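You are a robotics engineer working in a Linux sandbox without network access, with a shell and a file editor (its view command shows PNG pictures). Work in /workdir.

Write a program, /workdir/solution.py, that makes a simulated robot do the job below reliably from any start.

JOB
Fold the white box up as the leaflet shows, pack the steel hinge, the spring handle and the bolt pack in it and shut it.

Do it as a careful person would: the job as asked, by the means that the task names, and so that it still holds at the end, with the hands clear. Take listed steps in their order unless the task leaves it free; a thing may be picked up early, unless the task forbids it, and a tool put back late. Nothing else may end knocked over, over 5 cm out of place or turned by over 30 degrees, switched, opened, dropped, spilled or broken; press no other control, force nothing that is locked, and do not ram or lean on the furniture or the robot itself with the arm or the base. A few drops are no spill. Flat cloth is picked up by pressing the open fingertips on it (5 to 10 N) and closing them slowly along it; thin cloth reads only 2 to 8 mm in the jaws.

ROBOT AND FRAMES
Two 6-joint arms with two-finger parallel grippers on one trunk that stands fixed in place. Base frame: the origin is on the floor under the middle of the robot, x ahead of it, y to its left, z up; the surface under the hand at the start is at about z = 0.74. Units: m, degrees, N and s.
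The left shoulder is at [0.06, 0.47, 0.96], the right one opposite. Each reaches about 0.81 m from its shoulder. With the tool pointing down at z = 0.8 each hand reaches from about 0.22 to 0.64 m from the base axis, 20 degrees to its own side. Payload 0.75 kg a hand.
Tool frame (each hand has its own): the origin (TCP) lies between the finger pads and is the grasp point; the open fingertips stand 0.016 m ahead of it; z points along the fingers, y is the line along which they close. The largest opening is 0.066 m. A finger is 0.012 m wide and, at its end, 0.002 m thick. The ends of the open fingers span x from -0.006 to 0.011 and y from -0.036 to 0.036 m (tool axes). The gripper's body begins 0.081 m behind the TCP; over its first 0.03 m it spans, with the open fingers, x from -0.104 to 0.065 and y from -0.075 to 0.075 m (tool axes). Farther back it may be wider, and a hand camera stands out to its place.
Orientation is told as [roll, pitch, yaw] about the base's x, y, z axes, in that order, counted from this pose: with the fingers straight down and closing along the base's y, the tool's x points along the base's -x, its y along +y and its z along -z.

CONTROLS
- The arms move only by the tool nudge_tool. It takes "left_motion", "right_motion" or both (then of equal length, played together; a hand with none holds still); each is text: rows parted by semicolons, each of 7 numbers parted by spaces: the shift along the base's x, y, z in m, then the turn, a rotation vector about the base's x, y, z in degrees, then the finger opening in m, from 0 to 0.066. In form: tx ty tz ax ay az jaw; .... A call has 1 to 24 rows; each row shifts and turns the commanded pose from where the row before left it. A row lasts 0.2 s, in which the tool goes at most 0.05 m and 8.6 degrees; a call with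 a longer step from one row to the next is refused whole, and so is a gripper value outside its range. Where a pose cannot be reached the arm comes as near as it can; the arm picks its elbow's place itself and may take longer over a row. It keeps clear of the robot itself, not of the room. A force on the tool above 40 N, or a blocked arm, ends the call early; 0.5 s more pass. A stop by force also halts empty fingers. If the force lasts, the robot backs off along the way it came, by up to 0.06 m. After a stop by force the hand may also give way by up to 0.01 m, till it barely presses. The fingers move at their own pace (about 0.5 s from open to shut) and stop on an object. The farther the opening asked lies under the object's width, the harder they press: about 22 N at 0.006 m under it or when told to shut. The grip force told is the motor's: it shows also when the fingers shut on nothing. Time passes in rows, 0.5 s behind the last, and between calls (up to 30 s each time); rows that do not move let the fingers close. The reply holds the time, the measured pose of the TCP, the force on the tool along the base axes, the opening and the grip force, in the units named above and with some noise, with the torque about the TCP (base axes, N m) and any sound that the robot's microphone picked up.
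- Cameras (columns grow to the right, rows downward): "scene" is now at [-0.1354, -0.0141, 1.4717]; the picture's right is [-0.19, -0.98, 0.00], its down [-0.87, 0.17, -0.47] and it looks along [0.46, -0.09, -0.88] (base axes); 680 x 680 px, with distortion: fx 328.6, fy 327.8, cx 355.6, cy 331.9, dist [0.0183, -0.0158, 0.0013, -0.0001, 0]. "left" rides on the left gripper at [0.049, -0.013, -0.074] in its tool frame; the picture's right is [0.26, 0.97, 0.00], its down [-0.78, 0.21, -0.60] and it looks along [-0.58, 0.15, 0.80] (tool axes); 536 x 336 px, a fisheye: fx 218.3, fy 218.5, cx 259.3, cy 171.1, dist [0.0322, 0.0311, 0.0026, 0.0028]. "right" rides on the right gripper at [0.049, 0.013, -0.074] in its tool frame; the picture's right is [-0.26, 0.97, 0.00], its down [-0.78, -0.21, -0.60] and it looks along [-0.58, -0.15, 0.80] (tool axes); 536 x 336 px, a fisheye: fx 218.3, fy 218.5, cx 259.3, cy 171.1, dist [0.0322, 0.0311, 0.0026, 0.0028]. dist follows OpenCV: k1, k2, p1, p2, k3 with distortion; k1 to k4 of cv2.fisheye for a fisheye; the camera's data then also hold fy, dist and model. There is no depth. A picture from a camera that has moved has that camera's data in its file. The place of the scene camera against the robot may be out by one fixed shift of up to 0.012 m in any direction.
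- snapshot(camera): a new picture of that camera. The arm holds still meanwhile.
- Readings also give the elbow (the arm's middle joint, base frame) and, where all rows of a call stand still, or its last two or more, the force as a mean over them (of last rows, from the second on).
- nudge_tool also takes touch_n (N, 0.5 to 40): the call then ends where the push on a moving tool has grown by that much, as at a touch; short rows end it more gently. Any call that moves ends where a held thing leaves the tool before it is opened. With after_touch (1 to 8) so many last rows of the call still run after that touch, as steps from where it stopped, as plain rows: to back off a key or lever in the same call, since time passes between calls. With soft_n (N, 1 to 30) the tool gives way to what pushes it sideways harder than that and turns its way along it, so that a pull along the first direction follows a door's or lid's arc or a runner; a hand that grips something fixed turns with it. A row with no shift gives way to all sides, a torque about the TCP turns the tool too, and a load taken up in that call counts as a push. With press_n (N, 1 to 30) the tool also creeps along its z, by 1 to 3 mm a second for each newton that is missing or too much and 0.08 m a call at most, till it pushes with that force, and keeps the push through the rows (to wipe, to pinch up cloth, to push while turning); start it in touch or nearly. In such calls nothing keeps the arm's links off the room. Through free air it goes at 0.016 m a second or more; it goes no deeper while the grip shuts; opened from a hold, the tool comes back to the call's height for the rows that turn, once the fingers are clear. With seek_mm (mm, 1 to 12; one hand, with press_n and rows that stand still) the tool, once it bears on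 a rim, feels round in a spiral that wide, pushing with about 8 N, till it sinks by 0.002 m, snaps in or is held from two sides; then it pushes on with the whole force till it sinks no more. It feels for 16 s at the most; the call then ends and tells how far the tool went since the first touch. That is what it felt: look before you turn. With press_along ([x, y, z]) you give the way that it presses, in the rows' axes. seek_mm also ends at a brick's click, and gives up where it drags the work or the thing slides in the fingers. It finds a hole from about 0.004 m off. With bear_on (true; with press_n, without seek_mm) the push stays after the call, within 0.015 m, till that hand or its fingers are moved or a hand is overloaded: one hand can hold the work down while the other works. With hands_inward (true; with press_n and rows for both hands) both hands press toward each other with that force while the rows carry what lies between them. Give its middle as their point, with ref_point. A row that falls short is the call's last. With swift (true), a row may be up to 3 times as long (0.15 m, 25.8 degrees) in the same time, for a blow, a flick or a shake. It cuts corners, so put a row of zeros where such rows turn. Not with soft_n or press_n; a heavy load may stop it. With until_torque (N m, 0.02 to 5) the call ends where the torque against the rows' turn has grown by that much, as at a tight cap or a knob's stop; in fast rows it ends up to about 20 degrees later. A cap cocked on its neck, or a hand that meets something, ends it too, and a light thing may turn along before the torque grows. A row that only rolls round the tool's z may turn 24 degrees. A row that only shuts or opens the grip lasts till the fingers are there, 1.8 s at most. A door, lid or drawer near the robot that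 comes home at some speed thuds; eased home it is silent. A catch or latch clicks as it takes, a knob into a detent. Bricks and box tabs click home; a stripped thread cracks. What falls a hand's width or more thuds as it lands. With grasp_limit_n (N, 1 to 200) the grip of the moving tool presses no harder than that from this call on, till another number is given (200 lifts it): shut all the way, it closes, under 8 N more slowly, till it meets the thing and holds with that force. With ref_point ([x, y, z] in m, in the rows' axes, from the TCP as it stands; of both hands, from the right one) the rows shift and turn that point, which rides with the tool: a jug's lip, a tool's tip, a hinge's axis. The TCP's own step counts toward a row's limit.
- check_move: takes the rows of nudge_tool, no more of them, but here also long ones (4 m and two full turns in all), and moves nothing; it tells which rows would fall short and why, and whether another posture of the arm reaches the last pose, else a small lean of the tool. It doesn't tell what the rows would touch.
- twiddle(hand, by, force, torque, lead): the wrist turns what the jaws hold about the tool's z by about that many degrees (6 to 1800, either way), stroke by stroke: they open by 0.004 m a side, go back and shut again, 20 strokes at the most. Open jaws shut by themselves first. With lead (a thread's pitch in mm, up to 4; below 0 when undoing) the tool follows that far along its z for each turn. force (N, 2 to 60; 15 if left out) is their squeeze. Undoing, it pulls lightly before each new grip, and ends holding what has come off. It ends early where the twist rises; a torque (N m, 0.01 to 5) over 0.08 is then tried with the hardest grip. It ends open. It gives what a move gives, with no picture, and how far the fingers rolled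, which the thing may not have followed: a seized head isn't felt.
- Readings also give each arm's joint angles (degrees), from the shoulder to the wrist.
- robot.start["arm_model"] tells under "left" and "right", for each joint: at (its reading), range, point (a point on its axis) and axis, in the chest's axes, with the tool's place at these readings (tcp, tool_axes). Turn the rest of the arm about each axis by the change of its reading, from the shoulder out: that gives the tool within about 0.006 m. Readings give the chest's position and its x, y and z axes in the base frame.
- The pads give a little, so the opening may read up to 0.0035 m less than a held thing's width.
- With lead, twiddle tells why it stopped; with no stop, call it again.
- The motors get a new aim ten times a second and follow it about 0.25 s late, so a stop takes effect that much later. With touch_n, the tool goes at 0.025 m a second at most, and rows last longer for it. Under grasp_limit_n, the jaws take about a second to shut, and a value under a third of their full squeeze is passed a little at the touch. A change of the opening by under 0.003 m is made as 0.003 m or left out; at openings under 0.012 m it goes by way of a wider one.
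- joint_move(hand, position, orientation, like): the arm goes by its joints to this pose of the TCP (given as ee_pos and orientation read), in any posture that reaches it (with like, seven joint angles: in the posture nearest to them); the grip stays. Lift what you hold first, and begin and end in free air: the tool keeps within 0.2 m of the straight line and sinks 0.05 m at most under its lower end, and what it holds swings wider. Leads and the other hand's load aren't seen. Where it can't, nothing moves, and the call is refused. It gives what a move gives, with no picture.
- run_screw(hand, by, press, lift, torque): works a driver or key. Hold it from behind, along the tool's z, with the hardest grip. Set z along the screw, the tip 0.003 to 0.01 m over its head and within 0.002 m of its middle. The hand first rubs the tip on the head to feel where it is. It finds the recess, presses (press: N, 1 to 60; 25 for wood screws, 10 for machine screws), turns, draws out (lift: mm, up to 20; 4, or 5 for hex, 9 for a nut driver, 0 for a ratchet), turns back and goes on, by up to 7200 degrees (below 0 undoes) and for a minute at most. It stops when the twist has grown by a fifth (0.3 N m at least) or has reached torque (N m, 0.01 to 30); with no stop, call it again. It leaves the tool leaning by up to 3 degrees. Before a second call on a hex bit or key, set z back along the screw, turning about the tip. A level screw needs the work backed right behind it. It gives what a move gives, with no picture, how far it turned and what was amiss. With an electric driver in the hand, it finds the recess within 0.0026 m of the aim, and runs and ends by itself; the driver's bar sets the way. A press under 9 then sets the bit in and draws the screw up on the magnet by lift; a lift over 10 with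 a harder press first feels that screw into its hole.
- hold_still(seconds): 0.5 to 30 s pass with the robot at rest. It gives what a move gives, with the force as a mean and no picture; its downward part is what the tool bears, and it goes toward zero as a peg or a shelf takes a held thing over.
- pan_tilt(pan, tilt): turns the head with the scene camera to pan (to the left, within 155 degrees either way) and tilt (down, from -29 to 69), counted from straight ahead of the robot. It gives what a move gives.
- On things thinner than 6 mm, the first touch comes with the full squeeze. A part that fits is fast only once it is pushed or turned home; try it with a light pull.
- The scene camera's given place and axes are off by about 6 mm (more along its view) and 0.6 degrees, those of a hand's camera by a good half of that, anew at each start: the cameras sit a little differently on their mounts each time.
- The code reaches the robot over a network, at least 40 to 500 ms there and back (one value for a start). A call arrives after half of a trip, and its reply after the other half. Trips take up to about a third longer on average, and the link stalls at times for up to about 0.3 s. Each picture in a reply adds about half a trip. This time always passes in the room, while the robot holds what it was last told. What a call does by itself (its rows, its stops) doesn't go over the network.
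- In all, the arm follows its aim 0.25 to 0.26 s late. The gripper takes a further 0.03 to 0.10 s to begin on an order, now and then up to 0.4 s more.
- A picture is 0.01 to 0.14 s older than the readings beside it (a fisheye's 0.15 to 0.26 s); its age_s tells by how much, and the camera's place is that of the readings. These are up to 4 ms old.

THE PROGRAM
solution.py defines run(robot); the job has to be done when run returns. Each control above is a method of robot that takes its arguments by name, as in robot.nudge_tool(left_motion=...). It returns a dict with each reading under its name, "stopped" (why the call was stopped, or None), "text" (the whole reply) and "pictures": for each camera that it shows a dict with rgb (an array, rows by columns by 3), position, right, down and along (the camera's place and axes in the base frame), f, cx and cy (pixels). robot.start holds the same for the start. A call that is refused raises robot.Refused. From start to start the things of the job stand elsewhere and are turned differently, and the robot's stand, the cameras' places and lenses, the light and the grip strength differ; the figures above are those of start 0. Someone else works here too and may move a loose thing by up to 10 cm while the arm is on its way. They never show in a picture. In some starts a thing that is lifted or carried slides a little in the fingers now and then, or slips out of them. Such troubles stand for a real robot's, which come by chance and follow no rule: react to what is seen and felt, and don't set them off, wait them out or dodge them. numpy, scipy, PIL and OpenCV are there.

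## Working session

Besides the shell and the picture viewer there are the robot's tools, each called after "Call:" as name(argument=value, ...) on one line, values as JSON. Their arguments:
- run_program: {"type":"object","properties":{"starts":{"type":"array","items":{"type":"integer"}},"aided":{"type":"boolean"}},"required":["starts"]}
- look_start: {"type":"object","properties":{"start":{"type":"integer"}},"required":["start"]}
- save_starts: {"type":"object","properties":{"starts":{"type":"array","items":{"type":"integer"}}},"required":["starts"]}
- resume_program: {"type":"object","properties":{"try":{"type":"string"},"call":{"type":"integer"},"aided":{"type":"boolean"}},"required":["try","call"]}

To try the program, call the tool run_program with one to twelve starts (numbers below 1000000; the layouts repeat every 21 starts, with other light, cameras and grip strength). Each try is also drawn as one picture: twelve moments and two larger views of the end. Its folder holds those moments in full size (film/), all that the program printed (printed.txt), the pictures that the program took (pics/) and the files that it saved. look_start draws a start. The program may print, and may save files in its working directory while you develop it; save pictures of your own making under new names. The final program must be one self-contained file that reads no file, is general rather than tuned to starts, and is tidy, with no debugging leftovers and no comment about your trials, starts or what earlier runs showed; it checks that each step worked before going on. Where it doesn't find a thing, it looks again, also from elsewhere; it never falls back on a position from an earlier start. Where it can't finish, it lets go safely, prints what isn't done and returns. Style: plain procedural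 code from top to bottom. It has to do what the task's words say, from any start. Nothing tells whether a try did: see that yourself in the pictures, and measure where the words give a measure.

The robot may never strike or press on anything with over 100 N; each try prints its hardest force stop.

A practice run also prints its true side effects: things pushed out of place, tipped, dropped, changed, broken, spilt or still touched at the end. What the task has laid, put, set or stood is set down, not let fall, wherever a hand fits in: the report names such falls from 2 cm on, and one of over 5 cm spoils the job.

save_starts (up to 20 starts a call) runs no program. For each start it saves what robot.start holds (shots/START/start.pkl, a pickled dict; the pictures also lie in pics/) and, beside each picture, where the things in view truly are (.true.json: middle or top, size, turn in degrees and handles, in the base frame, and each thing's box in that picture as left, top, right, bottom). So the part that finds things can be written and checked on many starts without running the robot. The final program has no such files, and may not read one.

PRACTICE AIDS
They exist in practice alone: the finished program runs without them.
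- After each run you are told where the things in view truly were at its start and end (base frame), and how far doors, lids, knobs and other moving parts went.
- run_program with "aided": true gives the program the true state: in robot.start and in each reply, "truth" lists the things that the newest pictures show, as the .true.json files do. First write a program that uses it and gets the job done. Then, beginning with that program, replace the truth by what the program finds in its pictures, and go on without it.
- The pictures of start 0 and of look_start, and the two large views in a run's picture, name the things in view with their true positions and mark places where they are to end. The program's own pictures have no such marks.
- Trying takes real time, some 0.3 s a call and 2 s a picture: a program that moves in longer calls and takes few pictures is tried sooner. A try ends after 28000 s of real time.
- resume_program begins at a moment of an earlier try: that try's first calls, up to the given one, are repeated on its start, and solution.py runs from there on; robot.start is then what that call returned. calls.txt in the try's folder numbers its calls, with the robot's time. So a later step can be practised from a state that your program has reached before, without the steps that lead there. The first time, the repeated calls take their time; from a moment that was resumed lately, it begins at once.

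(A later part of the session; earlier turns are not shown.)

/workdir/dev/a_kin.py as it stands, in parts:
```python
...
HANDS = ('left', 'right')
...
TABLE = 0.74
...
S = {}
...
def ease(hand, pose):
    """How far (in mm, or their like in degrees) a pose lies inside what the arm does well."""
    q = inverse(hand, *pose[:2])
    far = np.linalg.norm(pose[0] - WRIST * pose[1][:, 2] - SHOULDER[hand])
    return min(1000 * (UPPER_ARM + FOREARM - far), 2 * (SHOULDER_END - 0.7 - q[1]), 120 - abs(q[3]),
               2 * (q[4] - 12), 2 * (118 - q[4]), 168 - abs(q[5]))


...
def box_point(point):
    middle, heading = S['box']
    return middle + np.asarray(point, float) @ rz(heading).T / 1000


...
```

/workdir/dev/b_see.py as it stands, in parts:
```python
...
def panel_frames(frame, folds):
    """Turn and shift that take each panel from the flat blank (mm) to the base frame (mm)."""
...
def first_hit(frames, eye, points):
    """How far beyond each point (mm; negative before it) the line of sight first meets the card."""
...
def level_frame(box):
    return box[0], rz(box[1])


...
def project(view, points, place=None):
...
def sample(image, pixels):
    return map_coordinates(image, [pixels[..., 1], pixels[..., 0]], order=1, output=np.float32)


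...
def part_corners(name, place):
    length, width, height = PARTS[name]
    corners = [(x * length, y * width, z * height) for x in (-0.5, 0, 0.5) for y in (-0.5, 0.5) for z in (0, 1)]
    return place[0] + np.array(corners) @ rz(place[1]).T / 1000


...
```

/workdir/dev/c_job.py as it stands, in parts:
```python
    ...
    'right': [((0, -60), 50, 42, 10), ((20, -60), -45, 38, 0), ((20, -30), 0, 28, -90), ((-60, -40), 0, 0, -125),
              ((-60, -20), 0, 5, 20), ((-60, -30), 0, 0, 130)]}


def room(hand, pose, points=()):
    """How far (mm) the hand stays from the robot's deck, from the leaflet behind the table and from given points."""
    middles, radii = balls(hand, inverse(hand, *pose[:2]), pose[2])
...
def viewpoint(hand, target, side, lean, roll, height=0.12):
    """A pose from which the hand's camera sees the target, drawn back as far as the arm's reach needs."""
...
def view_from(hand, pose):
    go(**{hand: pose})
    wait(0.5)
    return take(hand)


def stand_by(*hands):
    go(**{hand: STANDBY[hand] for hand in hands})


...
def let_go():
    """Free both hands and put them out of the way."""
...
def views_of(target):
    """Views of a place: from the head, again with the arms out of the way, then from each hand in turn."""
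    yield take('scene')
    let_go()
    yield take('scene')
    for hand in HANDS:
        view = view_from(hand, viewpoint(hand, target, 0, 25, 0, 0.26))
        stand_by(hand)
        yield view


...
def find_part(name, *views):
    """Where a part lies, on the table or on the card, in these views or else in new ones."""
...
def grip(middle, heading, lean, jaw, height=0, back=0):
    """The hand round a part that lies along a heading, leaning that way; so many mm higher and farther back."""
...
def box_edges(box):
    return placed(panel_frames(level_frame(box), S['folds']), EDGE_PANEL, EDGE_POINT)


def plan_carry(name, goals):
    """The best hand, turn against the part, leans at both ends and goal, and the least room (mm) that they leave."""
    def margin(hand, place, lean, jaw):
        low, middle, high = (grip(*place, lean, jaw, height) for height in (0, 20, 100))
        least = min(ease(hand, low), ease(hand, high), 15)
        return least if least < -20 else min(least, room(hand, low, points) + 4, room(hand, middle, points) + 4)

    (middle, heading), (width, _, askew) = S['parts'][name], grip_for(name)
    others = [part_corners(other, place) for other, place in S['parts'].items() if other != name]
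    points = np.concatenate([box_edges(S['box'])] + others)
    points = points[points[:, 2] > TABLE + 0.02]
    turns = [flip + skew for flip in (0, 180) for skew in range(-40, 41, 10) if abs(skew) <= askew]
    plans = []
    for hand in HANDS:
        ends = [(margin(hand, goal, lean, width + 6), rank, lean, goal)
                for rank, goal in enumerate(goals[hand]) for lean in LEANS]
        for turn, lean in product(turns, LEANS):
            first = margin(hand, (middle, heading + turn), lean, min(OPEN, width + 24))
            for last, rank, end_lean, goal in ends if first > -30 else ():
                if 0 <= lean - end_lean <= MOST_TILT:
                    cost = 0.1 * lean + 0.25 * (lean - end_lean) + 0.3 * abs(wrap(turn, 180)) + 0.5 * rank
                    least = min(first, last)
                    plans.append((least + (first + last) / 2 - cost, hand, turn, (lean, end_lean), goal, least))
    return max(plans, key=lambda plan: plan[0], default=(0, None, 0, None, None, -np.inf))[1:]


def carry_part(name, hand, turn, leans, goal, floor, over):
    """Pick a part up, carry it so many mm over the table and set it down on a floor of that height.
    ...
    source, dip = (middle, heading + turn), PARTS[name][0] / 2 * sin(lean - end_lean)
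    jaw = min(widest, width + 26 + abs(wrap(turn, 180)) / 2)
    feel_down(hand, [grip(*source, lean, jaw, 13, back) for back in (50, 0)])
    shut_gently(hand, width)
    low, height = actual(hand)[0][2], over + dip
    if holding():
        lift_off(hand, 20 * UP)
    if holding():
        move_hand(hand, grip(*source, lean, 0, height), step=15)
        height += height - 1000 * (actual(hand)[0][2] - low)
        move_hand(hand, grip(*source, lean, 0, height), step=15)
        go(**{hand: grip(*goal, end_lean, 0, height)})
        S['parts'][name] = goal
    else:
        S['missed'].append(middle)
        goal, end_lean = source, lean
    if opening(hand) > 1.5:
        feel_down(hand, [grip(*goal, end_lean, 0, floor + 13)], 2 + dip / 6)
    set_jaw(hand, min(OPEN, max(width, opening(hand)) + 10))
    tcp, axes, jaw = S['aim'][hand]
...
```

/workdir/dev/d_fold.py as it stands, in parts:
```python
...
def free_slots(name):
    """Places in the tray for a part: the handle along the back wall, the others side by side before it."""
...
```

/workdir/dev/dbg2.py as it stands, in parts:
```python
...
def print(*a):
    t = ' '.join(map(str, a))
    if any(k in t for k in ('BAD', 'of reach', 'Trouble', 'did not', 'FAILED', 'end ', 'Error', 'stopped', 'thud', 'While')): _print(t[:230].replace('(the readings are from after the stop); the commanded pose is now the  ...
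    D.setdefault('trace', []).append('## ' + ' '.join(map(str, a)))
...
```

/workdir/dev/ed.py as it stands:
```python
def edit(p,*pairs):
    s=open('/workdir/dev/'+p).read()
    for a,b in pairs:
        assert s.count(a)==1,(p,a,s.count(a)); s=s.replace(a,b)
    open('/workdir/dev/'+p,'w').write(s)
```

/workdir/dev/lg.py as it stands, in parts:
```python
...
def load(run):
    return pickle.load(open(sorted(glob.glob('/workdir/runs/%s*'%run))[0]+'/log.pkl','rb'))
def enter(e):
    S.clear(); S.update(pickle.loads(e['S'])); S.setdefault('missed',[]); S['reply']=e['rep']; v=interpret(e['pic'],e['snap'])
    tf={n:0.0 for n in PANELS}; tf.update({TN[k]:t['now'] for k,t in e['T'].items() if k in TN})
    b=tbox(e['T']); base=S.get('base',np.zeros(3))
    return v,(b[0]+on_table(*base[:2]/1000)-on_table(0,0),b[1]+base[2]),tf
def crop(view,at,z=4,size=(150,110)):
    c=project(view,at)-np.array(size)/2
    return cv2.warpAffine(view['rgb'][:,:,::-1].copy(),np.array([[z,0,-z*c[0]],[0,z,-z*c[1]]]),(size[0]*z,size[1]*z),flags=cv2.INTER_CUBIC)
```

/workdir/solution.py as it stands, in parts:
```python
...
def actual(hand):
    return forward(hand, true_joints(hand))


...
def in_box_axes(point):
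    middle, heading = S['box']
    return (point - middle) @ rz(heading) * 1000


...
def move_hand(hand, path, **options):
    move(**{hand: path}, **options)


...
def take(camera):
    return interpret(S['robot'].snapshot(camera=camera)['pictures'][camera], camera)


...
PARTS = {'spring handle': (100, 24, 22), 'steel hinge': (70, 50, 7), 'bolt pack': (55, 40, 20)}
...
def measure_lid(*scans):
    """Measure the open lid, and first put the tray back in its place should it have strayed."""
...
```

```bash
cd /workdir; ls runs/096_start1399/pics | grep png | tr '\n' ' '; python3 - <<'E'
from PIL import Image
import glob
fs=sorted(glob.glob('runs/096_start1399/pics/*.png'))[-4:]
print(fs)
W=Image.new('RGB',(1280,820))
p=[(0,0),(640,0),(0,480),(640,480)]
sc=[f for f in fs if 'scene' in f]; h=[f for f in fs if 'scene' not in f]
for f,q in zip(sc[:2],p[:2]): W.paste(Image.open(f).crop((180,200,500,440)).resize((640,480),Image.LANCZOS),q)
for f,q in zip(h[:2],p[2:]): W.paste(Image.open(f),q)
W.save('dev/m.png')
E
grep -n "def seek_part" -B60 -A50 dev/b_see.py
```

```text
000_left.png 000_right.png 000_scene.png 005_scene.png 006_scene.png 010_left.png 013_left.png 017_left.png 021_left.png 026_right.png 030_right.png 034_right.png 038_right.png 041_scene.png 044_scene.png 048_right.png 068_scene.png 072_left.png 091_scene.png 092_scene.png 094_scene.png 107_scene.png 108_scene.png 111_left.png 115_left.png 118_left.png 122_left.png 125_left.png 129_left.png 133_right.png 137_right.png 140_right.png 144_right.png 147_right.png 151_right.png 154_scene.png 157_scene.png 158_scene.png 160_scene.png 176_scene.png 177_scene.png 179_scene.png 186_scene.png 188_scene.png 205_scene.png 206_scene.png 208_scene.png 215_scene.png 217_scene.png 241_scene.png 242_scene.png 244_scene.png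 270_scene.png 271_scene.png 273_scene.png 285_scene.png 287_scene.png 299_scene.png 300_scene.png 302_scene.png 326_scene.png 327_scene.png 329_scene.png 343_scene.png 344_scene.png 363_scene.png 364_scene.png 377_scene.png 378_scene.png 379_scene.png 384_scene.png 387_left.png 391_right.png 399_scene.png 400_scene.png 405_scene.png 408_left.png 412_right.png 418_scene.png 419_scene.png 424_scene.png 427_left.png 431_right.png 437_scene.png 438_scene.png 443_scene.png 446_left.png 450_right.png ['runs/096_start1399/pics/438_scene.png', 'runs/096_start1399/pics/443_scene.png', 'runs/096_start1399/pics/446_left.png', 'runs/096_start1399/pics/450_right.png']
400-                place = camera_place(view, errors[view['camera']])
401-                pixel = project(view, middle + flat @ rz(heading).T / 1000, place)
402-                parts.append(((pixel - target) * normal).sum(1) * (1.5 if view['camera'] == 'scene' else 0.4))
403-        return np.concatenate(parts)
404-
405-    doubt = np.r_[ARM_DOUBT, ARM_DOUBT, SCENE_DOUBT, [40, 40, 5] * len(surveys)]
406-    x = least_squares(residuals, np.zeros(len(doubt)), loss='soft_l1', x_scale=doubt, max_nfev=25).x
407-    S['errors'], places = state(x)
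408-    S['box'] = places[-1]
409-
410-
411-# ---------------------------------------------------------------- finding the table and the parts
412-
413-# For each part: its length and width, and the height of its outline (mm).
414-PARTS = {'spring handle': (100, 24, 22), 'steel hinge': (70, 50, 7), 'bolt pack': (55, 40, 20)}
415-TABLE_THICKNESS = 0.025
416-
417-
418-def measure_table(view):
419-    """How far across the table's near edge lies, and how far along its end."""
420-    along, across = np.mgrid[0.2:0.85:0.002, 0.1:0.6:0.002]
421-    top = sample(view['wood'], project(view, on_table(along, across))) > 0.5
422-    side = sample(view['wood'], project(view, on_table(along, across, -TABLE_THICKNESS))) > 0.5
423-    top, side = (cv2.morphologyEx(wood.astype(np.uint8), cv2.MORPH_OPEN, np.ones((7, 7))) for wood in (top, side))
424-    if side[50:200].any(1).mean() < 0.5:
425-        raise RuntimeError('the table is not in sight')
426-    S['edge'] = np.percentile(across[0][side[50:200].argmax(1)][side[50:200].any(1)], 35)
427-    S['end'] = np.median(along[-1, 0] - 0.002 * top[::-1, 70:].argmax(0))
428-
429-
430-def part_corners(name, place):
431-    length, width, height = PARTS[name]
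432-    corners = [(x * length, y * width, z * height) for x in (-0.5, 0, 0.5) for y in (-0.5, 0.5) for z in (0, 1)]
433-    return place[0] + np.array(corners) @ rz(place[1]).T / 1000
434-
435-
436-def part_marks(view, name, plane, cell, on_card):
437-    """From 1 where the plane looks like that part to -1 where it doesn't; 0 where the view can't tell."""
438-    def blobs(marks, gaps, size=0):
439-        marks = cv2.morphologyEx(np.float32(marks), cv2.MORPH_CLOSE, disc(gaps / cell))
440-        return cv2.morphologyEx(marks, cv2.MORPH_OPEN, disc(size / cell))
441-
442-    pixels = project(view, plane)
443-    dark, yellow, blue = (sample(view[key], pixels) for key in ('dark', 'yellow', 'blue'))
444-    card = first_hit(panel_frames(level_frame(S['box']), S['folds']), view['place'][1], plane.reshape(-1, 3))
445-    card = card.reshape(plane.shape[:2])
446-    if name != 'spring handle':
447-        marks = blobs(yellow, 14) if name == 'bolt pack' else blobs(dark, 8)
448-        marks, known = marks - blobs(marks, 0, 80), card > -8
449-    elif on_card:
450-        marks = blobs(blue < 0.65 * cv2.dilate(blue, disc(20 / cell)), 9)
451-        known = (card > -8) & np.isfinite(card) & (cv2.dilate(blobs(dark + yellow, 8, 32), disc(8 / cell)) < 0.5)
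452-    else:
453-        marks = blobs(sample(view['tint'] > 0.17, pixels), 5)
454-        marks, known = marks - blobs(marks, 0, 38), cv2.erode(np.uint8(np.isinf(card)), disc(10 / cell))
455-    along, across = table_place(plane)
456-    within = (across > S['edge'] - 0.04) & (across < 0.66) & (along < S['end'])
457-    return (2 * marks - 1) * known * sample(view['clear'], pixels) * within
458-
459-
460:def seek_part(view, name, near, reach):
461-    """A part's middle and the heading of its long axis within about reach mm of a place; None if it isn't there."""
462-    height, best = PARTS[name][2] / 2, (0.5, None)
463-    for on_card in (False, True) if name == 'spring handle' else (False,):
464-        found = near, 0.0
465-        for cell, headings, around in ((3, np.arange(0, 180, 9), reach), (1.2, np.arange(-9, 10, 1.5), 10)):
466-            shapes = []
467-            for heading in found[1] + headings:
468-                outline = shadow(view['place'][1], part_corners(name, (found[0], heading)), found[0], height)
469-                # Only the middle of the shiny handle stands out, for its flanks mirror what it lies on.
470-                if name == 'spring handle':
471-                    core = strip(-42, 9, 42, 9) if on_card else strip(-48, 7, 48, 7)
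472-                    outline = np.array(core) @ rz(heading)[:2, :2].T
473-                shapes.append((heading, [cv2.convexHull(outline.astype(np.float32))[:, 0]]))
474-            plane = level_plane(found[0], around + 70, cell, height)
475-            found, score = best_match(plane, part_marks(view, name, plane, cell, on_card), cell, shapes, 0.4)
476-        best = max(best, (score, found), key=lambda match: match[0])
477-    return best[1]
478-
```

View /workdir/dev/m.png

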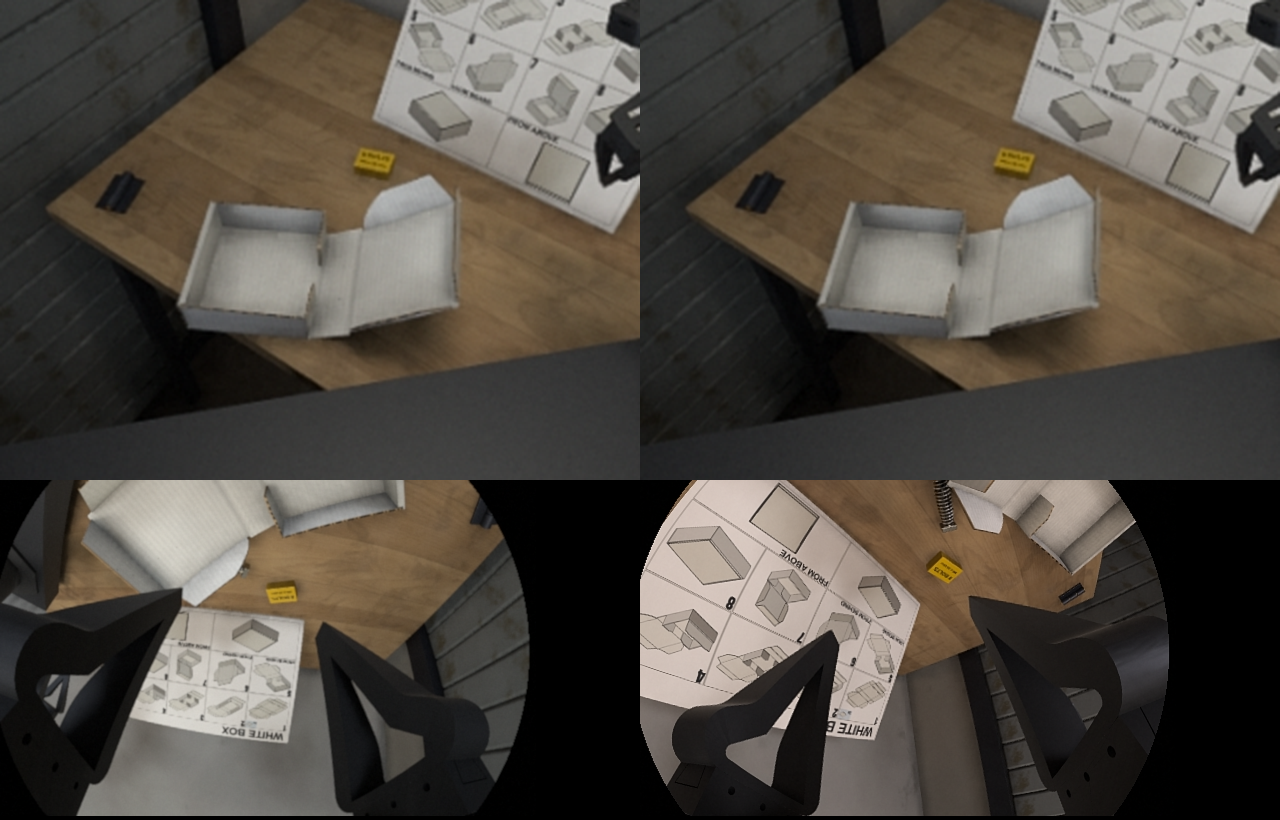

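```bash
cd /workdir; python3 - <<'E'
from PIL import Image,ImageDraw
ns=['044','068','091','107','157','176','205','241','270','326','343','363']
W=Image.new('RGB',(4*400,3*300))
for i,n in enumerate(ns):
    im=Image.open('runs/096_start1399/pics/%s_scene.png'%n).crop((220,220,460,400)).resize((400,300),Image.LANCZOS)
    ImageDraw.Draw(im).text((4,4),n,fill='yellow'); W.paste(im,((i%4)*400,(i//4)*300))
W.save('dev/m.png')
E
```

```text
(no output)
```

View /workdir/dev/m.png

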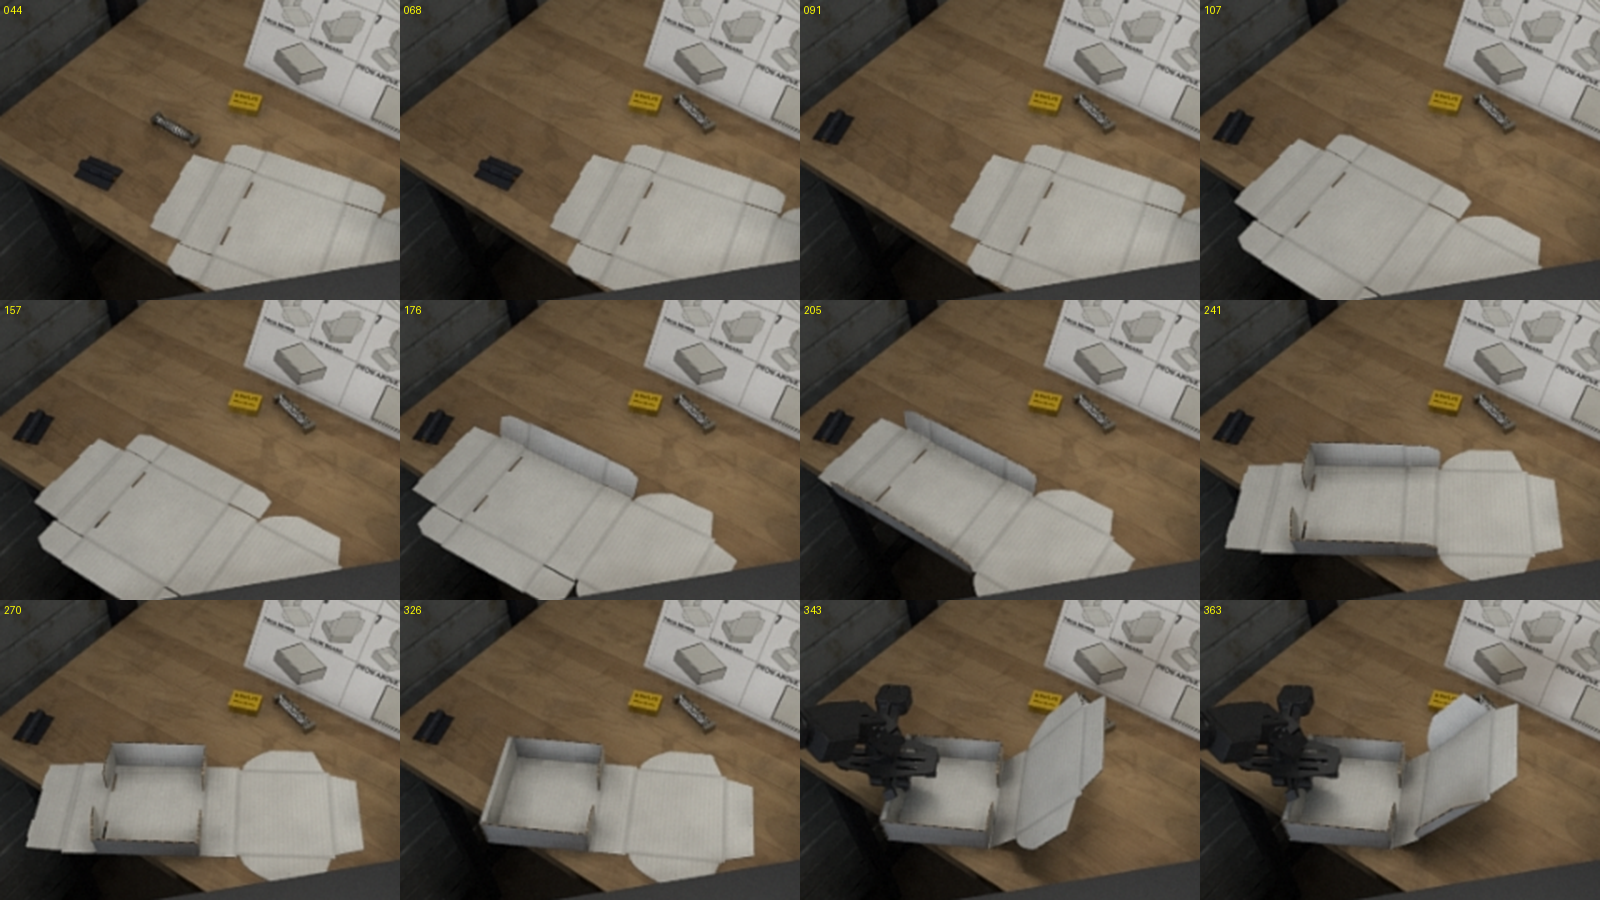

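```bash
cd /workdir/dev; cat lg.py; sed -n 1,215p b_see.py | grep -v "^$" | sed -n 60,200p
```

```text
exec(open('/workdir/dev/tb.py').read())
def load(run):
    return pickle.load(open(sorted(glob.glob('/workdir/runs/%s*'%run))[0]+'/log.pkl','rb'))
def enter(e):
    S.clear(); S.update(pickle.loads(e['S'])); S.setdefault('missed',[]); S['reply']=e['rep']; v=interpret(e['pic'],e['snap'])
    tf={n:0.0 for n in PANELS}; tf.update({TN[k]:t['now'] for k,t in e['T'].items() if k in TN})
    b=tbox(e['T']); base=S.get('base',np.zeros(3))
    return v,(b[0]+on_table(*base[:2]/1000)-on_table(0,0),b[1]+base[2]),tf
def crop(view,at,z=4,size=(150,110)):
    c=project(view,at)-np.array(size)/2
    return cv2.warpAffine(view['rgb'][:,:,::-1].copy(),np.array([[z,0,-z*c[0]],[0,z,-z*c[1]]]),(size[0]*z,size[1]*z),flags=cv2.INTER_CUBIC)
    for name, (parent, crease, out, _) in list(PANELS.items())[1:]:
        fold, crease = rot((out[1], -out[0], 0), folds[name]), np.array([*crease, 1.5])
        turns.append(turns[NUMBER[parent]] @ fold)
        shifts.append(shifts[NUMBER[parent]] + turns[NUMBER[parent]] @ (crease - fold @ crease))
    return np.array(turns), np.array(shifts)
def placed(frames, panel, flat):
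    return (np.einsum('...ij,...j->...i', frames[0][panel], flat) + frames[1][panel]) / 1000
def first_hit(frames, eye, points):
    """How far beyond each point (mm; negative before it) the line of sight first meets the card."""
    turns, shifts = frames
    start = np.einsum('kji,kj->ki', turns, 1000 * eye - shifts)[:, None]
    rays = 1000 * (points - eye) @ turns
    part = (1.5 - start[..., 2]) / (rays[..., 2] + 1e-9)
    hit = (panel_at(start + part[..., None] * rays) == np.arange(len(turns))[:, None]) & (part > 0)
    return (np.where(hit, part, np.inf).min(0) - 1) * np.linalg.norm(rays[0], axis=1)
def hanging_on(names):
    """The numbers of these panels and of all that hang on them."""
    names = set(names)
    for name, panel in PANELS.items():
        if panel[0] in names:
            names.add(name)
    return [NUMBER[name] for name in names]
def level_frame(box):
    return box[0], rz(box[1])
# ---------------------------------------------------------------- pictures
def corrected(axes, eye, errors):
    return Rotation.from_rotvec(errors[:3], degrees=True).as_matrix() @ axes, eye + errors[3:] / 1000
def camera_place(view, errors):
    """A camera's axes (as rows) and place, given the errors of its arm and its mount."""
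    camera = view['camera']
    if camera == 'scene':
        return corrected(*S['mount'][camera], errors)
    tcp, tool = forward(camera, view['joints'] + joint_error(errors, view['load']))
    axes, eye = corrected(*S['mount'][camera], errors[10:])
    return axes @ tool.T, tcp + tool @ eye
def project(view, points, place=None):
    axes, eye = place or view['place']
    x, y, z = np.moveaxis((points - eye) @ axes.T, -1, 0)
    k = view['dist']
    if view['model'] == 'fisheye':
        off_axis = np.hypot(x, y) + 1e-9
        angle = np.arctan2(off_axis, z)
        scale = angle * np.polyval([k[3], k[2], k[1], k[0], 1], angle ** 2) / off_axis
        u, v = x * scale, y * scale
    else:
        x, y = x / z, y / z
        r2 = np.minimum(x * x + y * y, 3)
        scale = np.polyval([k[4], k[1], k[0], 1], r2)
        u = x * scale + 2 * k[2] * x * y + k[3] * (r2 + 2 * x * x)
        v = y * scale + 2 * k[3] * x * y + k[2] * (r2 + 2 * y * y)
    return np.stack([u * view['f'] + view['cx'], v * view['fy'] + view['cy']], -1)
def sample(image, pixels):
    return map_coordinates(image, [pixels[..., 1], pixels[..., 0]], order=1, output=np.float32)
def robot_mask(view):
    """The pixels of the scene camera that the arms or the robot's deck may cover."""
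    mask = np.zeros(view['rgb'].shape[:2], np.uint8)
    for hand in HANDS:
        middles, radii = balls(hand, true_joints(hand), opening(hand))
        sizes = view['f'] * (radii + 0.008) / ((middles - view['place'][1]) @ view['place'][0][2])
        for pixel, size in zip(project(view, middles), sizes):
            cv2.circle(mask, tuple(int(v) for v in pixel), int(size + 1), 1, -1)
    deck = [(DECK_FRONT + 0.008, y, DECK_TOP) for y in np.linspace(-0.7, 0.5, 9)]
    deck += [(0, 0.5, DECK_TOP), (0, -0.7, DECK_TOP)]
    return cv2.fillPoly(mask, [project(view, np.array(deck)).astype(np.int32)], 1) > 0
def finger_mask(view):
    """The pixels of a hand's camera that show the robot or lie outside its lens's circle."""
    rows, columns = np.indices(view['dark'].shape)
    _, blobs = cv2.connectedComponents(cv2.morphologyEx(view['dark'].astype(np.uint8), cv2.MORPH_OPEN, disc(5)))
    rim = np.hypot(columns - view['cx'], rows - view['cy']) > 245
    joined = np.isin(blobs, np.r_[blobs[rim], blobs[0], blobs[-1]]) & (blobs > 0)
    return rim | (cv2.dilate(joined.astype(np.uint8), disc(7)) > 0)
def wood_colour(view, colour):
    """The table's colour in this camera, from the brownest part of where the table is."""
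    pixels = project(view, on_table(*np.mgrid[0:0.6:0.006, 0.23:0.6:0.006]))
    seen = np.stack([sample(colour[..., k], pixels).ravel() for k in range(3)], -1)
    seen = seen[seen[:, 0] > 0.4 * np.percentile(seen[:, 0], 90)]
    tint = np.log(seen[:, 2] / seen[:, 0])
    return np.median(seen[np.abs(tint - np.percentile(tint, 20)) < 0.12], 0)
def interpret(picture, camera):
    """The picture with its camera's place and with maps of what its pixels show."""
    view = dict(picture, camera=camera, rgb=np.asarray(picture['rgb']))
    if camera != 'scene':
        view['joints'] = inverse(camera, *reading(camera))
        view['load'] = gravity(camera, view['joints'])
    view['place'] = camera_place(view, S['errors'][camera])
    colour = cv2.GaussianBlur(view['rgb'].astype(np.float32), (0, 0), 0.8) + 4
    if camera not in S['wood']:
        S['wood'][camera] = wood_colour(view, colour)
    red, green, blue = np.moveaxis(np.log(colour / S['wood'][camera]), -1, 0)
    view['tint'] = blue - red
    view['blue'] = cv2.GaussianBlur(view['rgb'][..., 2].astype(np.float32), (0, 0), 0.5) + 4
    view['card'] = (view['tint'] > 0.2) & (blue > (-0.1 if camera == 'scene' else 0.4))
    view['yellow'] = (view['tint'] < -0.24) & (green > -0.4)
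    view['wood'] = (np.abs(view['tint']) < 0.2) & (red > -0.7)
    view['dark'] = (red < -0.35) & (view['tint'] > 0.12) | (red < -0.9)
    view['clear'] = ~(robot_mask(view) if camera == 'scene' else finger_mask(view))
    return view
def take(camera):
    return interpret(S['robot'].snapshot(camera=camera)['pictures'][camera], camera)
def strongest_fall(image, pixels, normals, window, allowed):
    """Along each normal, the allowed place where the image falls most, and whether it is a distinct one."""
    offsets = np.arange(-window - 0.5, window + 0.6, 0.5)
    line = pixels[:, None] + offsets[:, None] * normals[:, None]
    inside, outside = sample(image, line - normals[:, None]), sample(image, line + normals[:, None])
    fall = inside - outside
    peak = (fall[:, 1:-1] >= fall[:, :-2]) & (fall[:, 1:-1] > fall[:, 2:]) & (fall > 0.07 * (inside + outside))[:, 1:-1]
    peak &= allowed(line - 2 * normals[:, None], line + 2 * normals[:, None])[:, 1:-1]
    best = 1 + (peak * fall[:, 1:-1] * (2 - np.abs(offsets[1:-1]) / window)).argmax(1)
    before, top, after = (fall[np.arange(len(best)), best + k] for k in (-1, 0, 1))
    fine = 0.25 * (before - after) / np.minimum(before - 2 * top + after, -1e-6)
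    return pixels + (offsets[best] + fine)[:, None] * normals, peak.any(1)
def level_plane(middle, reach, cell, height):
```

```bash
cd /workdir/dev; cat tb.py; cat > t39.py <<'E'
exec(open('/workdir/dev/lg.py').read())
from multiprocessing import Pool
L=load('086_start1020')
es=[e for e in L if e['step']=='pack']
v,tb_,tf=enter(es[1]); print(es[1]['snap'],S['box'],{k:x for k,x in S['folds'].items()},S['parts'])
frames=panel_frames(level_frame(S['box']),S['folds'])
edges=box_edges(S['box']); low=edges[edges[:,2]<TABLE+0.03]
def one(a):
    name,x,y,h=a
    place=(box_point((x,y,0)),h)
    S['parts']={name:place}
    c=part_corners(name,place)
    if cdist(c[:,:2],low[:,:2]).min()<0.008: return 'xx'
    vis=(first_hit(frames,v['place'][1],c)>-8).mean()
    p=plan_carry(name,dict.fromkeys(HANDS,free_slots(name)))
    return '%s%3.0f%s'%((p[0] or '-')[0],max(p[-1],-99),'H' if vis<0.6 else ' ')
xs=range(-340,-40,40); ys=range(-110,-300,-30)
for name,h in (('spring handle',26),('spring handle',66),('spring handle',-14),('steel hinge',26),('bolt pack',26),('bolt pack',66)):
    with Pool(8) as P: r=P.map(one,[(name,x,y,h) for y in ys for x in xs])
    print(name,h); print('     '+' '.join('%5d'%x for x in xs))
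    for i,y in enumerate(ys): print('%4d '%y+' '.join('%5s'%s for s in r[i*len(xs):(i+1)*len(xs)]))
E
nproc; time python3 t39.py
```

```text
import pickle,glob,json,time,sys
exec(open('/workdir/dev/a_kin.py').read()+open('/workdir/dev/b_see.py').read()+open('/workdir/dev/c_job.py').read()+open('/workdir/dev/d_fold.py').read())
np.set_printoptions(precision=2,suppress=True,linewidth=200)
TN={'right side':'near side','left side':'far side','right front ear':'near front ear','left front ear':'far front ear','right back ear':'near back ear','left back ear':'far back ear','front wall':'front wall','wall top':'wall top','inner wall':'inner wall','back wall':'back wall','lid':'lid','left lid wing':'far wing','right lid wing':'near wing','lid flap':'flap'}
def given(p):
    u,_,v=np.linalg.svd([p['right'],p['down'],p['along']]); return u@v,np.array(p['position'],float)
def boot(st):
    S.clear(); S.update(reply=st,errors={'left':np.zeros(16),'right':np.zeros(16),'scene':np.zeros(6)},wood={},parts={},edge=0.191,end=0.62,folds={n:0.0 for n in PANELS},mount={'scene':given(st['pictures']['scene'])})
    for h in HANDS:
        p,R=reading(h); a,e=given(st['pictures'][h]); S['mount'][h]=(a@R,R.T@(e-p))
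def shot(s):
    st=pickle.load(open(f'/workdir/shots/{s}/start.pkl','rb')); boot(st)
    return st,{t['name']:t for t in json.load(open(glob.glob(f'/workdir/shots/{s}/pics/*scene.true.json')[0]))['things']}
def tbox(T): t=T['white box']; return np.array([*t['centre'][:2],TABLE]),wrap(t['yaw']-90)
def overlay(view,box,folds,z=3,size=(180,150),at=None):
    fr=panel_frames(level_frame(box) if np.ndim(box[1])==0 else box,folds); pa,fl,px,no,ba=visible_edges(view,fr,range(15))
    c=project(view,at if at is not None else box[0]+[0,-0.04,0.03])-np.array(size)/2
    im=cv2.warpAffine(view['rgb'][:,:,::-1].copy(),np.array([[z,0,-z*c[0]],[0,z,-z*c[1]]]),(size[0]*z,size[1]*z),flags=cv2.INTER_CUBIC)
    for p,b in zip(px,ba): cv2.circle(im,tuple(np.round((p-c)*z).astype(int).tolist()),1,(255,0,0) if b else (0,0,255),-1)
    return im
def sheet(ims,cols):
    while len(ims)%cols: ims.append(ims[0]*0)
    cv2.imwrite('/workdir/dev/m.png',np.vstack([np.hstack(ims[i:i+cols]) for i in range(0,len(ims),cols)]))
2
right (array([0.4 , 0.01, 0.74]), np.float64(72.77789483260462)) {'base': 0.0, 'front wall': 90, 'wall top': 80, 'inner wall': 100, 'back wall': np.float64(20.0), 'lid': np.float64(12.0), 'flap': np.float64(76.0), 'near side': 89, 'near wing': np.float64(64.0), 'near front ear': 90, 'near back ear': np.float64(84.0), 'far side': 89, 'far wing': np.float64(64.0), 'far front ear': 90, 'far back ear': np.float64(84.0)} {'spring handle': (array([ 0.57, -0.26,  0.74]), np.float64(25.5)), 'steel hinge': (array([ 0.58, -0.19,  0.74]), np.float64(30.0)), 'bolt pack': (array([ 0.63, -0.1 ,  0.74]), np.float64(31.5))}
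spring handle 26
      -340  -300  -260  -220  -180  -140  -100   -60
-110 r 15  r 14  r 15  r 13  r 14  r 15     xx    xx
-140 r 15  r 15  r 15  r 13  r 15  r 15  r 15  r 14 
-170 r 15  r 15  r 15  r 13  r 15  r 15  r 15  r 15 
-200 r  3  r 15  r 15  r 15  r 15  r 15  r 15  r 15 
-230 r-17  r -3  r 13  r 15  r 15  r 15  r 15  r 15 
-260 r-23  r-24  r-10  r  5  r 15  r 15  r 15  r 15 
-290 r-22  r-21  r-22  r-15  r -2  r 15  r 15  r 15 
spring handle 66
      -340  -300  -260  -220  -180  -140  -100   -60
-110 r 15  r 15  r 15  r 15  r -1  r 12  r 15     xx
-140 r 15  r 15  r 14  r 15  r 15  r  7  r 15  r 15 
-170 r 15  r 15  r 15  r 15  r 13  r 15  r 15  r 15 
-200 r 13  r 15  r 15  r 15  r 15  r 15  r 15  r 15 
-230 r-10  r  6  r 15  r 15  r 15  r 15  r 15  r 15 
-260 r-23  r-18  r -1  r 15  r 15  r 14  r 14  r 15 
-290 r-22  r-22  r-21  r -8  r -1  r 12  r 15  r 15 
spring handle -14
      -340  -300  -260  -220  -180  -140  -100   -60
-110 r 15  r 15  r 15  r 14  r 15     xx r 14     xx
-140 r 15  r 15  r 15  r 15  r 15     xx    xx    xx
-170 r 15  r 15  r 15  r 15  r 15  r 15  r 15  r 11 
-200 r 13  r 15  r 15  r 15  r 15  r 15  r 15  r 15 
-230 r -4  r 13  r 15  r 15  r 15  r 15  r 15  r 15 
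-260 r-25  r-11  r  6  r 15  r 15  r 15  r 14  r 15 
-290 r-22  r-21  r-21  r -2  r 12  r 15  r 14  r 14 
steel hinge 26
      -340  -300  -260  -220  -180  -140  -100   -60
-110 r 15  r 14  r 10  r 13  r 11     xx    xx    xx
-140 r 15  r 15  r 14  r 13  r 15  r 15  r 15  r 15 
-170 r 15  r 15  r 12  r  7  r 15  r 13  r 15  r 15 
-200 r  6  r 15  r 15  r 15  r 15  r 15  r 15  r 15 
-230 r-18  r -1  r 15  r 15  r 15  r 15  r 15  r 15 
-260 r-23  r-25  r -9  r  8  r 15  r 15  r 15  r 15 
-290 r-22  r-21  r-22  r-16  r  1  r 15  r 15  r 15 
bolt pack 26
      -340  -300  -260  -220  -180  -140  -100   -60
-110 r 13  r 12  r  3  r  6  r  4     xx r  2  r 11 
-140 r 13  r 13  r  5  r  6  r 10  r 13  r 13  r 13 
-170 r 13  r 13  r 12  r  7  r  9  r 13  r 12  r 13 
-200 r -5  r 12  r 13  r 13  r 13  r 13  r 13  r 13 
-230 r-22  r-12  r  5  r 13  r 13  r 13  r 13  r 12 
-260 r-23  r-23  r-19  r -2  r 13  r 13  r 13  r 12 
-290 r-22  r-21  r-22  r-23  r -9  r  8  r 12  r 12 
bolt pack 66
      -340  -300  -260  -220  -180  -140  -100   -60
-110 r 13  r 13  r 12  r 11  r  8     xx    xx    xx
-140 r 13  r 13  r 12  r 12  r  2  r  5  r 13  r  9 
-170 r 13  r 13  r 13  r 12  r 10  r 13  r 13  r 13 
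-200 r  2  r 12  r 13  r 13  r 13  r 13  r 13  r 13 
-230 r-22  r -5  r 12  r 13  r 13  r 13  r 13  r 12 
-260 r-28  r-25  r-12  r  5  r 13  r 13  r 12  r 12 
-290 r-25  r-22  r-21  r-22  r -2  r  4  r 12  r 12 
real	0m40.040s
user	1m16.276s
sys	0m1.072s
```

```bash
cd /workdir/dev; cat > t40.py <<'E'
exec(open('/workdir/dev/lg.py').read())
L=load('086_start1020')
es=[e for e in L if e['step']=='pack']
real={}
for e in L:
    if e['snap'] in HANDS: real[e['snap']]=enter(e)[0]
v,tb_,tf=enter(es[0]); assert v['camera']=='scene'
frames=panel_frames(level_frame(S['box']),S['folds']); edges=box_edges(S['box'])
xs=np.arange(-340,60,20); ys=np.arange(-100,-320,-20)
P=np.array([[box_point((x,y,10)) for x in xs] for y in ys]); F=P.reshape(-1,3)
hid=first_hit(frames,v['place'][1],F)<-8
def show(m): print('\n'.join('%4d '%y+''.join(r) for y,r in zip(ys,m.reshape(len(ys),-1))))
show(np.where(hid,'H','.'))
def cover(hand,pose):
    w=dict(real[hand]); axes,eye=S['mount'][hand]; w['place']=(axes@pose[1].T,pose[0]+pose[1]@eye)
    px=project(w,F); ok=(sample(np.float32(w['clear']),px)>0.5)&(px[:,1]>12)&(px[:,1]<324)
    return ok&(first_hit(frames,w['place'][1],F)>-8),w
for tname,target in (('park',box_point((-208,-229,0))),('park2',box_point((-130,-220,0))),('near',box_point((-200,-140,0)))):
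    around=np.linalg.norm(F-target,axis=1)<0.15
    res=[]
    for hand in HANDS:
        for side,lean,roll,h in product((0,-60,60),(25,10,0,-10,-20,-30),(0,),(0.2,0.26)):
            pose=viewpoint(hand,target,side,lean,roll,h)
            if ease(hand,pose)>0:
                c,w=cover(hand,pose); res.append((round(c[hid&around].mean(),2),round(c[around].mean(),2),hand,side,lean,roll,h,round(room(hand,pose,edges)),round(ease(hand,pose))))
    print(tname); 
    for r in sorted(res,reverse=True)[:8]: print('  ',*r)
    for r in res:
        if r[3:7] in ((0,25,0,0.26),(0,-10,0,0.26),(0,0,0,0.26)): print('   *',*r)
E
python3 t40.py
```

```text
-100 ....HHHHHHH...HHHHHH
-120 ....HHHHHHH...HHHHHH
-140 ....HHHHHHH.........
-160 ....HHHHHH..........
-180 .....HHHH...........
-200 ......H.............
-220 ....................
-240 ....................
-260 ....................
-280 ....................
-300 ....................
park
   1.0 0.97 right -60 -10 0 0.26 105 32
   1.0 0.92 right 60 -10 0 0.26 145 32
   1.0 0.87 right -60 -20 0 0.26 76 20
   1.0 0.83 right 0 -10 0 0.26 146 24
   1.0 0.82 right -60 -20 0 0.2 51 34
   1.0 0.81 right 0 -10 0 0.2 108 38
   1.0 0.75 right 60 -20 0 0.2 85 34
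   1.0 0.65 right -60 -30 0 0.26 51 8
   * 0.5 0.78 left 0 25 0 0.26 211 39
   * 0.22 0.12 left 0 0 0 0.26 205 45
   * 0.0 0.0 left 0 -10 0 0.26 199 29
   * 0.56 0.82 right 0 25 0 0.26 128 80
   * 0.78 0.88 right 0 0 0 0.26 138 36
   * 1.0 0.83 right 0 -10 0 0.26 146 24
park2
   1.0 0.95 right 60 0 0 0.26 155 36
   1.0 0.95 right 0 0 0 0.26 155 36
   1.0 0.95 right -60 0 0 0.26 155 36
   0.97 0.75 right -60 -10 0 0.2 110 40
   0.97 0.65 right -60 -20 0 0.26 124 21
   0.94 0.83 right -60 -10 0 0.26 153 32
   0.94 0.41 right -60 -30 0 0.26 98 9
   0.94 0.38 right -60 -30 0 0.2 78 24
   * 0.68 0.9 left 0 25 0 0.26 207 37
   * 0.58 0.39 left 0 0 0 0.26 204 42
   * 0.03 0.01 left 0 -10 0 0.26 206 28
   * 0.39 0.85 right 0 25 0 0.26 135 83
   * 1.0 0.95 right 0 0 0 0.26 155 36
   * 0.87 0.62 right 0 -10 0 0.26 140 24
near
   1.0 0.98 right -60 -10 0 0.26 153 31
   1.0 0.96 right 60 25 0 0.26 90 75
   1.0 0.95 right 60 25 0 0.2 84 93
   1.0 0.95 right 60 10 0 0.26 141 69
   1.0 0.94 right 60 10 0 0.2 88 90
   1.0 0.71 right -60 -30 0 0.26 86 6
   0.97 0.95 right -60 -20 0 0.26 117 18
   0.97 0.92 right -60 -10 0 0.2 102 51
   * 0.38 0.67 left 0 25 0 0.26 190 37
   * 0.18 0.14 left 0 0 0 0.26 198 42
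   * 0.0 0.0 left 0 -10 0 0.26 188 28
   * 0.65 0.85 right 0 25 0 0.26 119 79
   * 0.85 0.91 right 0 0 0 0.26 145 53
   * 0.79 0.91 right 0 -10 0 0.26 141 23
```

```bash
cd /workdir/dev; cp ../solution.py /tmp/solution_096.py; python3 - <<'E'
from ed import edit
edit('c_job.py',
("""              ((-60, -20), 0, 5, 20), ((-60, -30), 0, 0, 130)]}
""","""              ((-60, -20), 0, 5, 20), ((-60, -30), 0, 0, 130)]}

# Views in search of a thing: the hand, then which way and how far it leans. Leaning back, it sees behind the lid.
SEARCH = [('left', 0, 25), ('right', 0, 25), ('right', -60, -10), ('right', 60, -5), ('right', 0, -10)]
"""),
("""    \"\"\"Views of a place: from the head, again with the arms out of the way, then from each hand in turn.\"\"\"
    yield take('scene')
    let_go()
    yield take('scene')
    for hand in HANDS:
        view = view_from(hand, viewpoint(hand, target, 0, 25, 0, 0.26))
        stand_by(hand)
        yield view
""","""    \"\"\"Views of a place: from the head, again with the arms out of the way, then from the hands.\"\"\"
    yield take('scene')
    let_go()
    yield take('scene')
    for hand, side, lean in SEARCH:
        pose = viewpoint(hand, target, side, lean, 0, 0.26)
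        if ease(hand, pose) > 0 and room(hand, pose) > 10:
            view = view_from(hand, pose)
            stand_by(hand)
            yield view
"""),
("""def plan_carry(name, goals):
""","""def round_lid(place):
    \"\"\"For a part that lies by the raised lid, the places that take it out from under the lid and then past it.\"\"\"
    x, y, _ = in_box_axes(place[0])
    if x > -110 or S['folds']['back wall'] == 0:
        return place, place
    return [(box_point((along, min(y, -190), 0)), place[1]) for along in (x, max(x, -150))]


def plan_carry(name, goals):
"""),
("""        low, middle, high = (grip(*place, lean, jaw, height) for height in (0, 20, 100))
        least = min(ease(hand, low), ease(hand, high), 15)
""","""        low, middle = (grip(*place, lean, jaw, height) for height in (0, 20))
        least = min(15, ease(hand, low), *(ease(hand, grip(*high, lean, jaw, 100)) for high in round_lid(place)))
"""),
("""        move_hand(hand, grip(*source, lean, 0, height), step=15)
        height += height - 1000 * (actual(hand)[0][2] - low)
        move_hand(hand, grip(*source, lean, 0, height), step=15)
""","""        out, past = round_lid(source)
        drawn_out = [grip(*place, lean, 0, min(height, 38)) for place in (source, out)]
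        move_hand(hand, drawn_out + [grip(*out, lean, 0, height)], step=15)
        height += height - 1000 * (actual(hand)[0][2] - low)
        move_hand(hand, [grip(*place, lean, 0, height) for place in (out, past)], step=15)
"""))
E
python3 t39.py | head -30
cat > x3.py <<'E'


def plant():
    """Test: put parts by the lid, then forget where."""
    view = measure_lid()
    for name in PARTS:
        find_part(name, view)
    for name, (x, y), h in PLANT:
        old = S['parts'][name]
        goals = [(box_point((x, y, 0)), h + t) for t in (0, 180)]
        keep = round_lid
        globals()['round_lid'] = lambda place: (place, place)
        *plan, least = plan_carry(name, dict.fromkeys(HANDS, goals))
        carry_part(name, *plan, 0, 25)
        globals()['round_lid'] = keep
        S['parts'][name] = old
    return True


PLANT = [('spring handle', (-209, -122), 26)]
E
./mk2.py -r 086_start1020 pack -t plant,pack -x x3.py
```

```text
right (array([0.4 , 0.01, 0.74]), np.float64(72.77789483260462)) {'base': 0.0, 'front wall': 90, 'wall top': 80, 'inner wall': 100, 'back wall': np.float64(20.0), 'lid': np.float64(12.0), 'flap': np.float64(76.0), 'near side': 89, 'near wing': np.float64(64.0), 'near front ear': 90, 'near back ear': np.float64(84.0), 'far side': 89, 'far wing': np.float64(64.0), 'far front ear': 90, 'far back ear': np.float64(84.0)} {'spring handle': (array([ 0.57, -0.26,  0.74]), np.float64(25.5)), 'steel hinge': (array([ 0.58, -0.19,  0.74]), np.float64(30.0)), 'bolt pack': (array([ 0.63, -0.1 ,  0.74]), np.float64(31.5))}
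spring handle 26
      -340  -300  -260  -220  -180  -140  -100   -60
-110 r 15  r 14  r 15  r -8  r  1  r 15     xx    xx
-140 r 15  r 15  r 15  r  3  r 15  r 14  r 15  r 14 
-170 r 15  r 15  r 15  r 13  r 15  r 15  r 15  r 15 
-200 r  3  r 15  r 15  r 15  r 15  r 15  r 15  r 15 
-230 r-17  r -4  r 13  r 15  r 15  r 15  r 15  r 15 
-260 r-26  r-24  r -8  r  5  r 15  r 15  r 15  r 15 
-290 r-20  r-20  r-20  r-18  r -2  r 15  r 15  r 15 
spring handle 66
      -340  -300  -260  -220  -180  -140  -100   -60
-110 r 15  r 15  r 15  r 15  r -1  r 12  r 15     xx
-140 r 15  r 15  r 14  r 15  r 15  r  2  r 15  r 15 
-170 r 15  r 15  r 15  r 15  r 13  r 15  r 15  r 15 
-200 r 13  r 15  r 15  r 15  r 15  r 15  r 15  r 15 
-230 r-10  r  6  r 15  r 15  r 15  r 15  r 15  r 15 
-260 r-21  r-21  r -4  r  6  r 15  r 14  r 14  r 15 
-290 r-21  r-21  r-21  r-18  r -6  r 12  r 15  r 15 
spring handle -14
      -340  -300  -260  -220  -180  -140  -100   -60
-110 r 15  r 15  r 15  r 14  r 11     xx r 14     xx
-140 r 15  r 15  r 15  r 15  r 15     xx    xx    xx
-170 r 15  r 15  r 15  r 15  r 15  r 15  r 15  r 11 
-200 r 13  r 15  r 15  r 15  r 15  r 15  r 15  r 15 
-230 r -4  r 13  r 15  r 15  r 15  r 15  r 15  r 15 
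-260 r-21  r-11  r  6  r 15  r 15  r 15  r 14  r 15 
-290 r-21  r-21  r-21  r -2  r  8  r 15  r 14  r 14 
steel hinge 26
      -340  -300  -260  -220  -180  -140  -100   -60
try 086_start1020 call 388 865.0Traceback (most recent call last):
  File "/workdir/dev/t39.py", line 19, in <module>
    with Pool(8) as P: r=P.map(one,[(name,x,y,h) for y in ys for x in xs])
         ~~~~^^^
    return Pool(processes, initializer, initargs, maxtasksperchild,
                context=self.get_context())
    self._repopulate_pool()
    ~~~~~~~~~~~~~~~~~~~~~^^
    return self._repopulate_pool_static(self._ctx, self.Process,
           ~~~~~~~~~~~~~~~~~~~~~~~~~~~~^^^^^^^^^^^^^^^^^^^^^^^^^
                                        self._processes,
                                        ^^^^^^^^^^^^^^^^
    ...<3 lines>...
                                        self._maxtasksperchild,
                                        ^^^^^^^^^^^^^^^^^^^^^^^
                                        self._wrap_exception)
                                        ^^^^^^^^^^^^^^^^^^^^^
    w.start()
    ~~~~~~~^^
    self._popen = self._Popen(self)
                  ~~~~~~~~~~~^^^^^^
    return Popen(process_obj)
    util._flush_std_streams()
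    ~~~~~~~~~~~~~~~~~~~~~~~^^
    sys.stdout.flush()
    ~~~~~~~~~~~~~~~~^^
BrokenPipeError: [Errno 32] Broken pipe
Exception ignored on flushing sys.stdout:
BrokenPipeError: [Errno 32] Broken pipe
```

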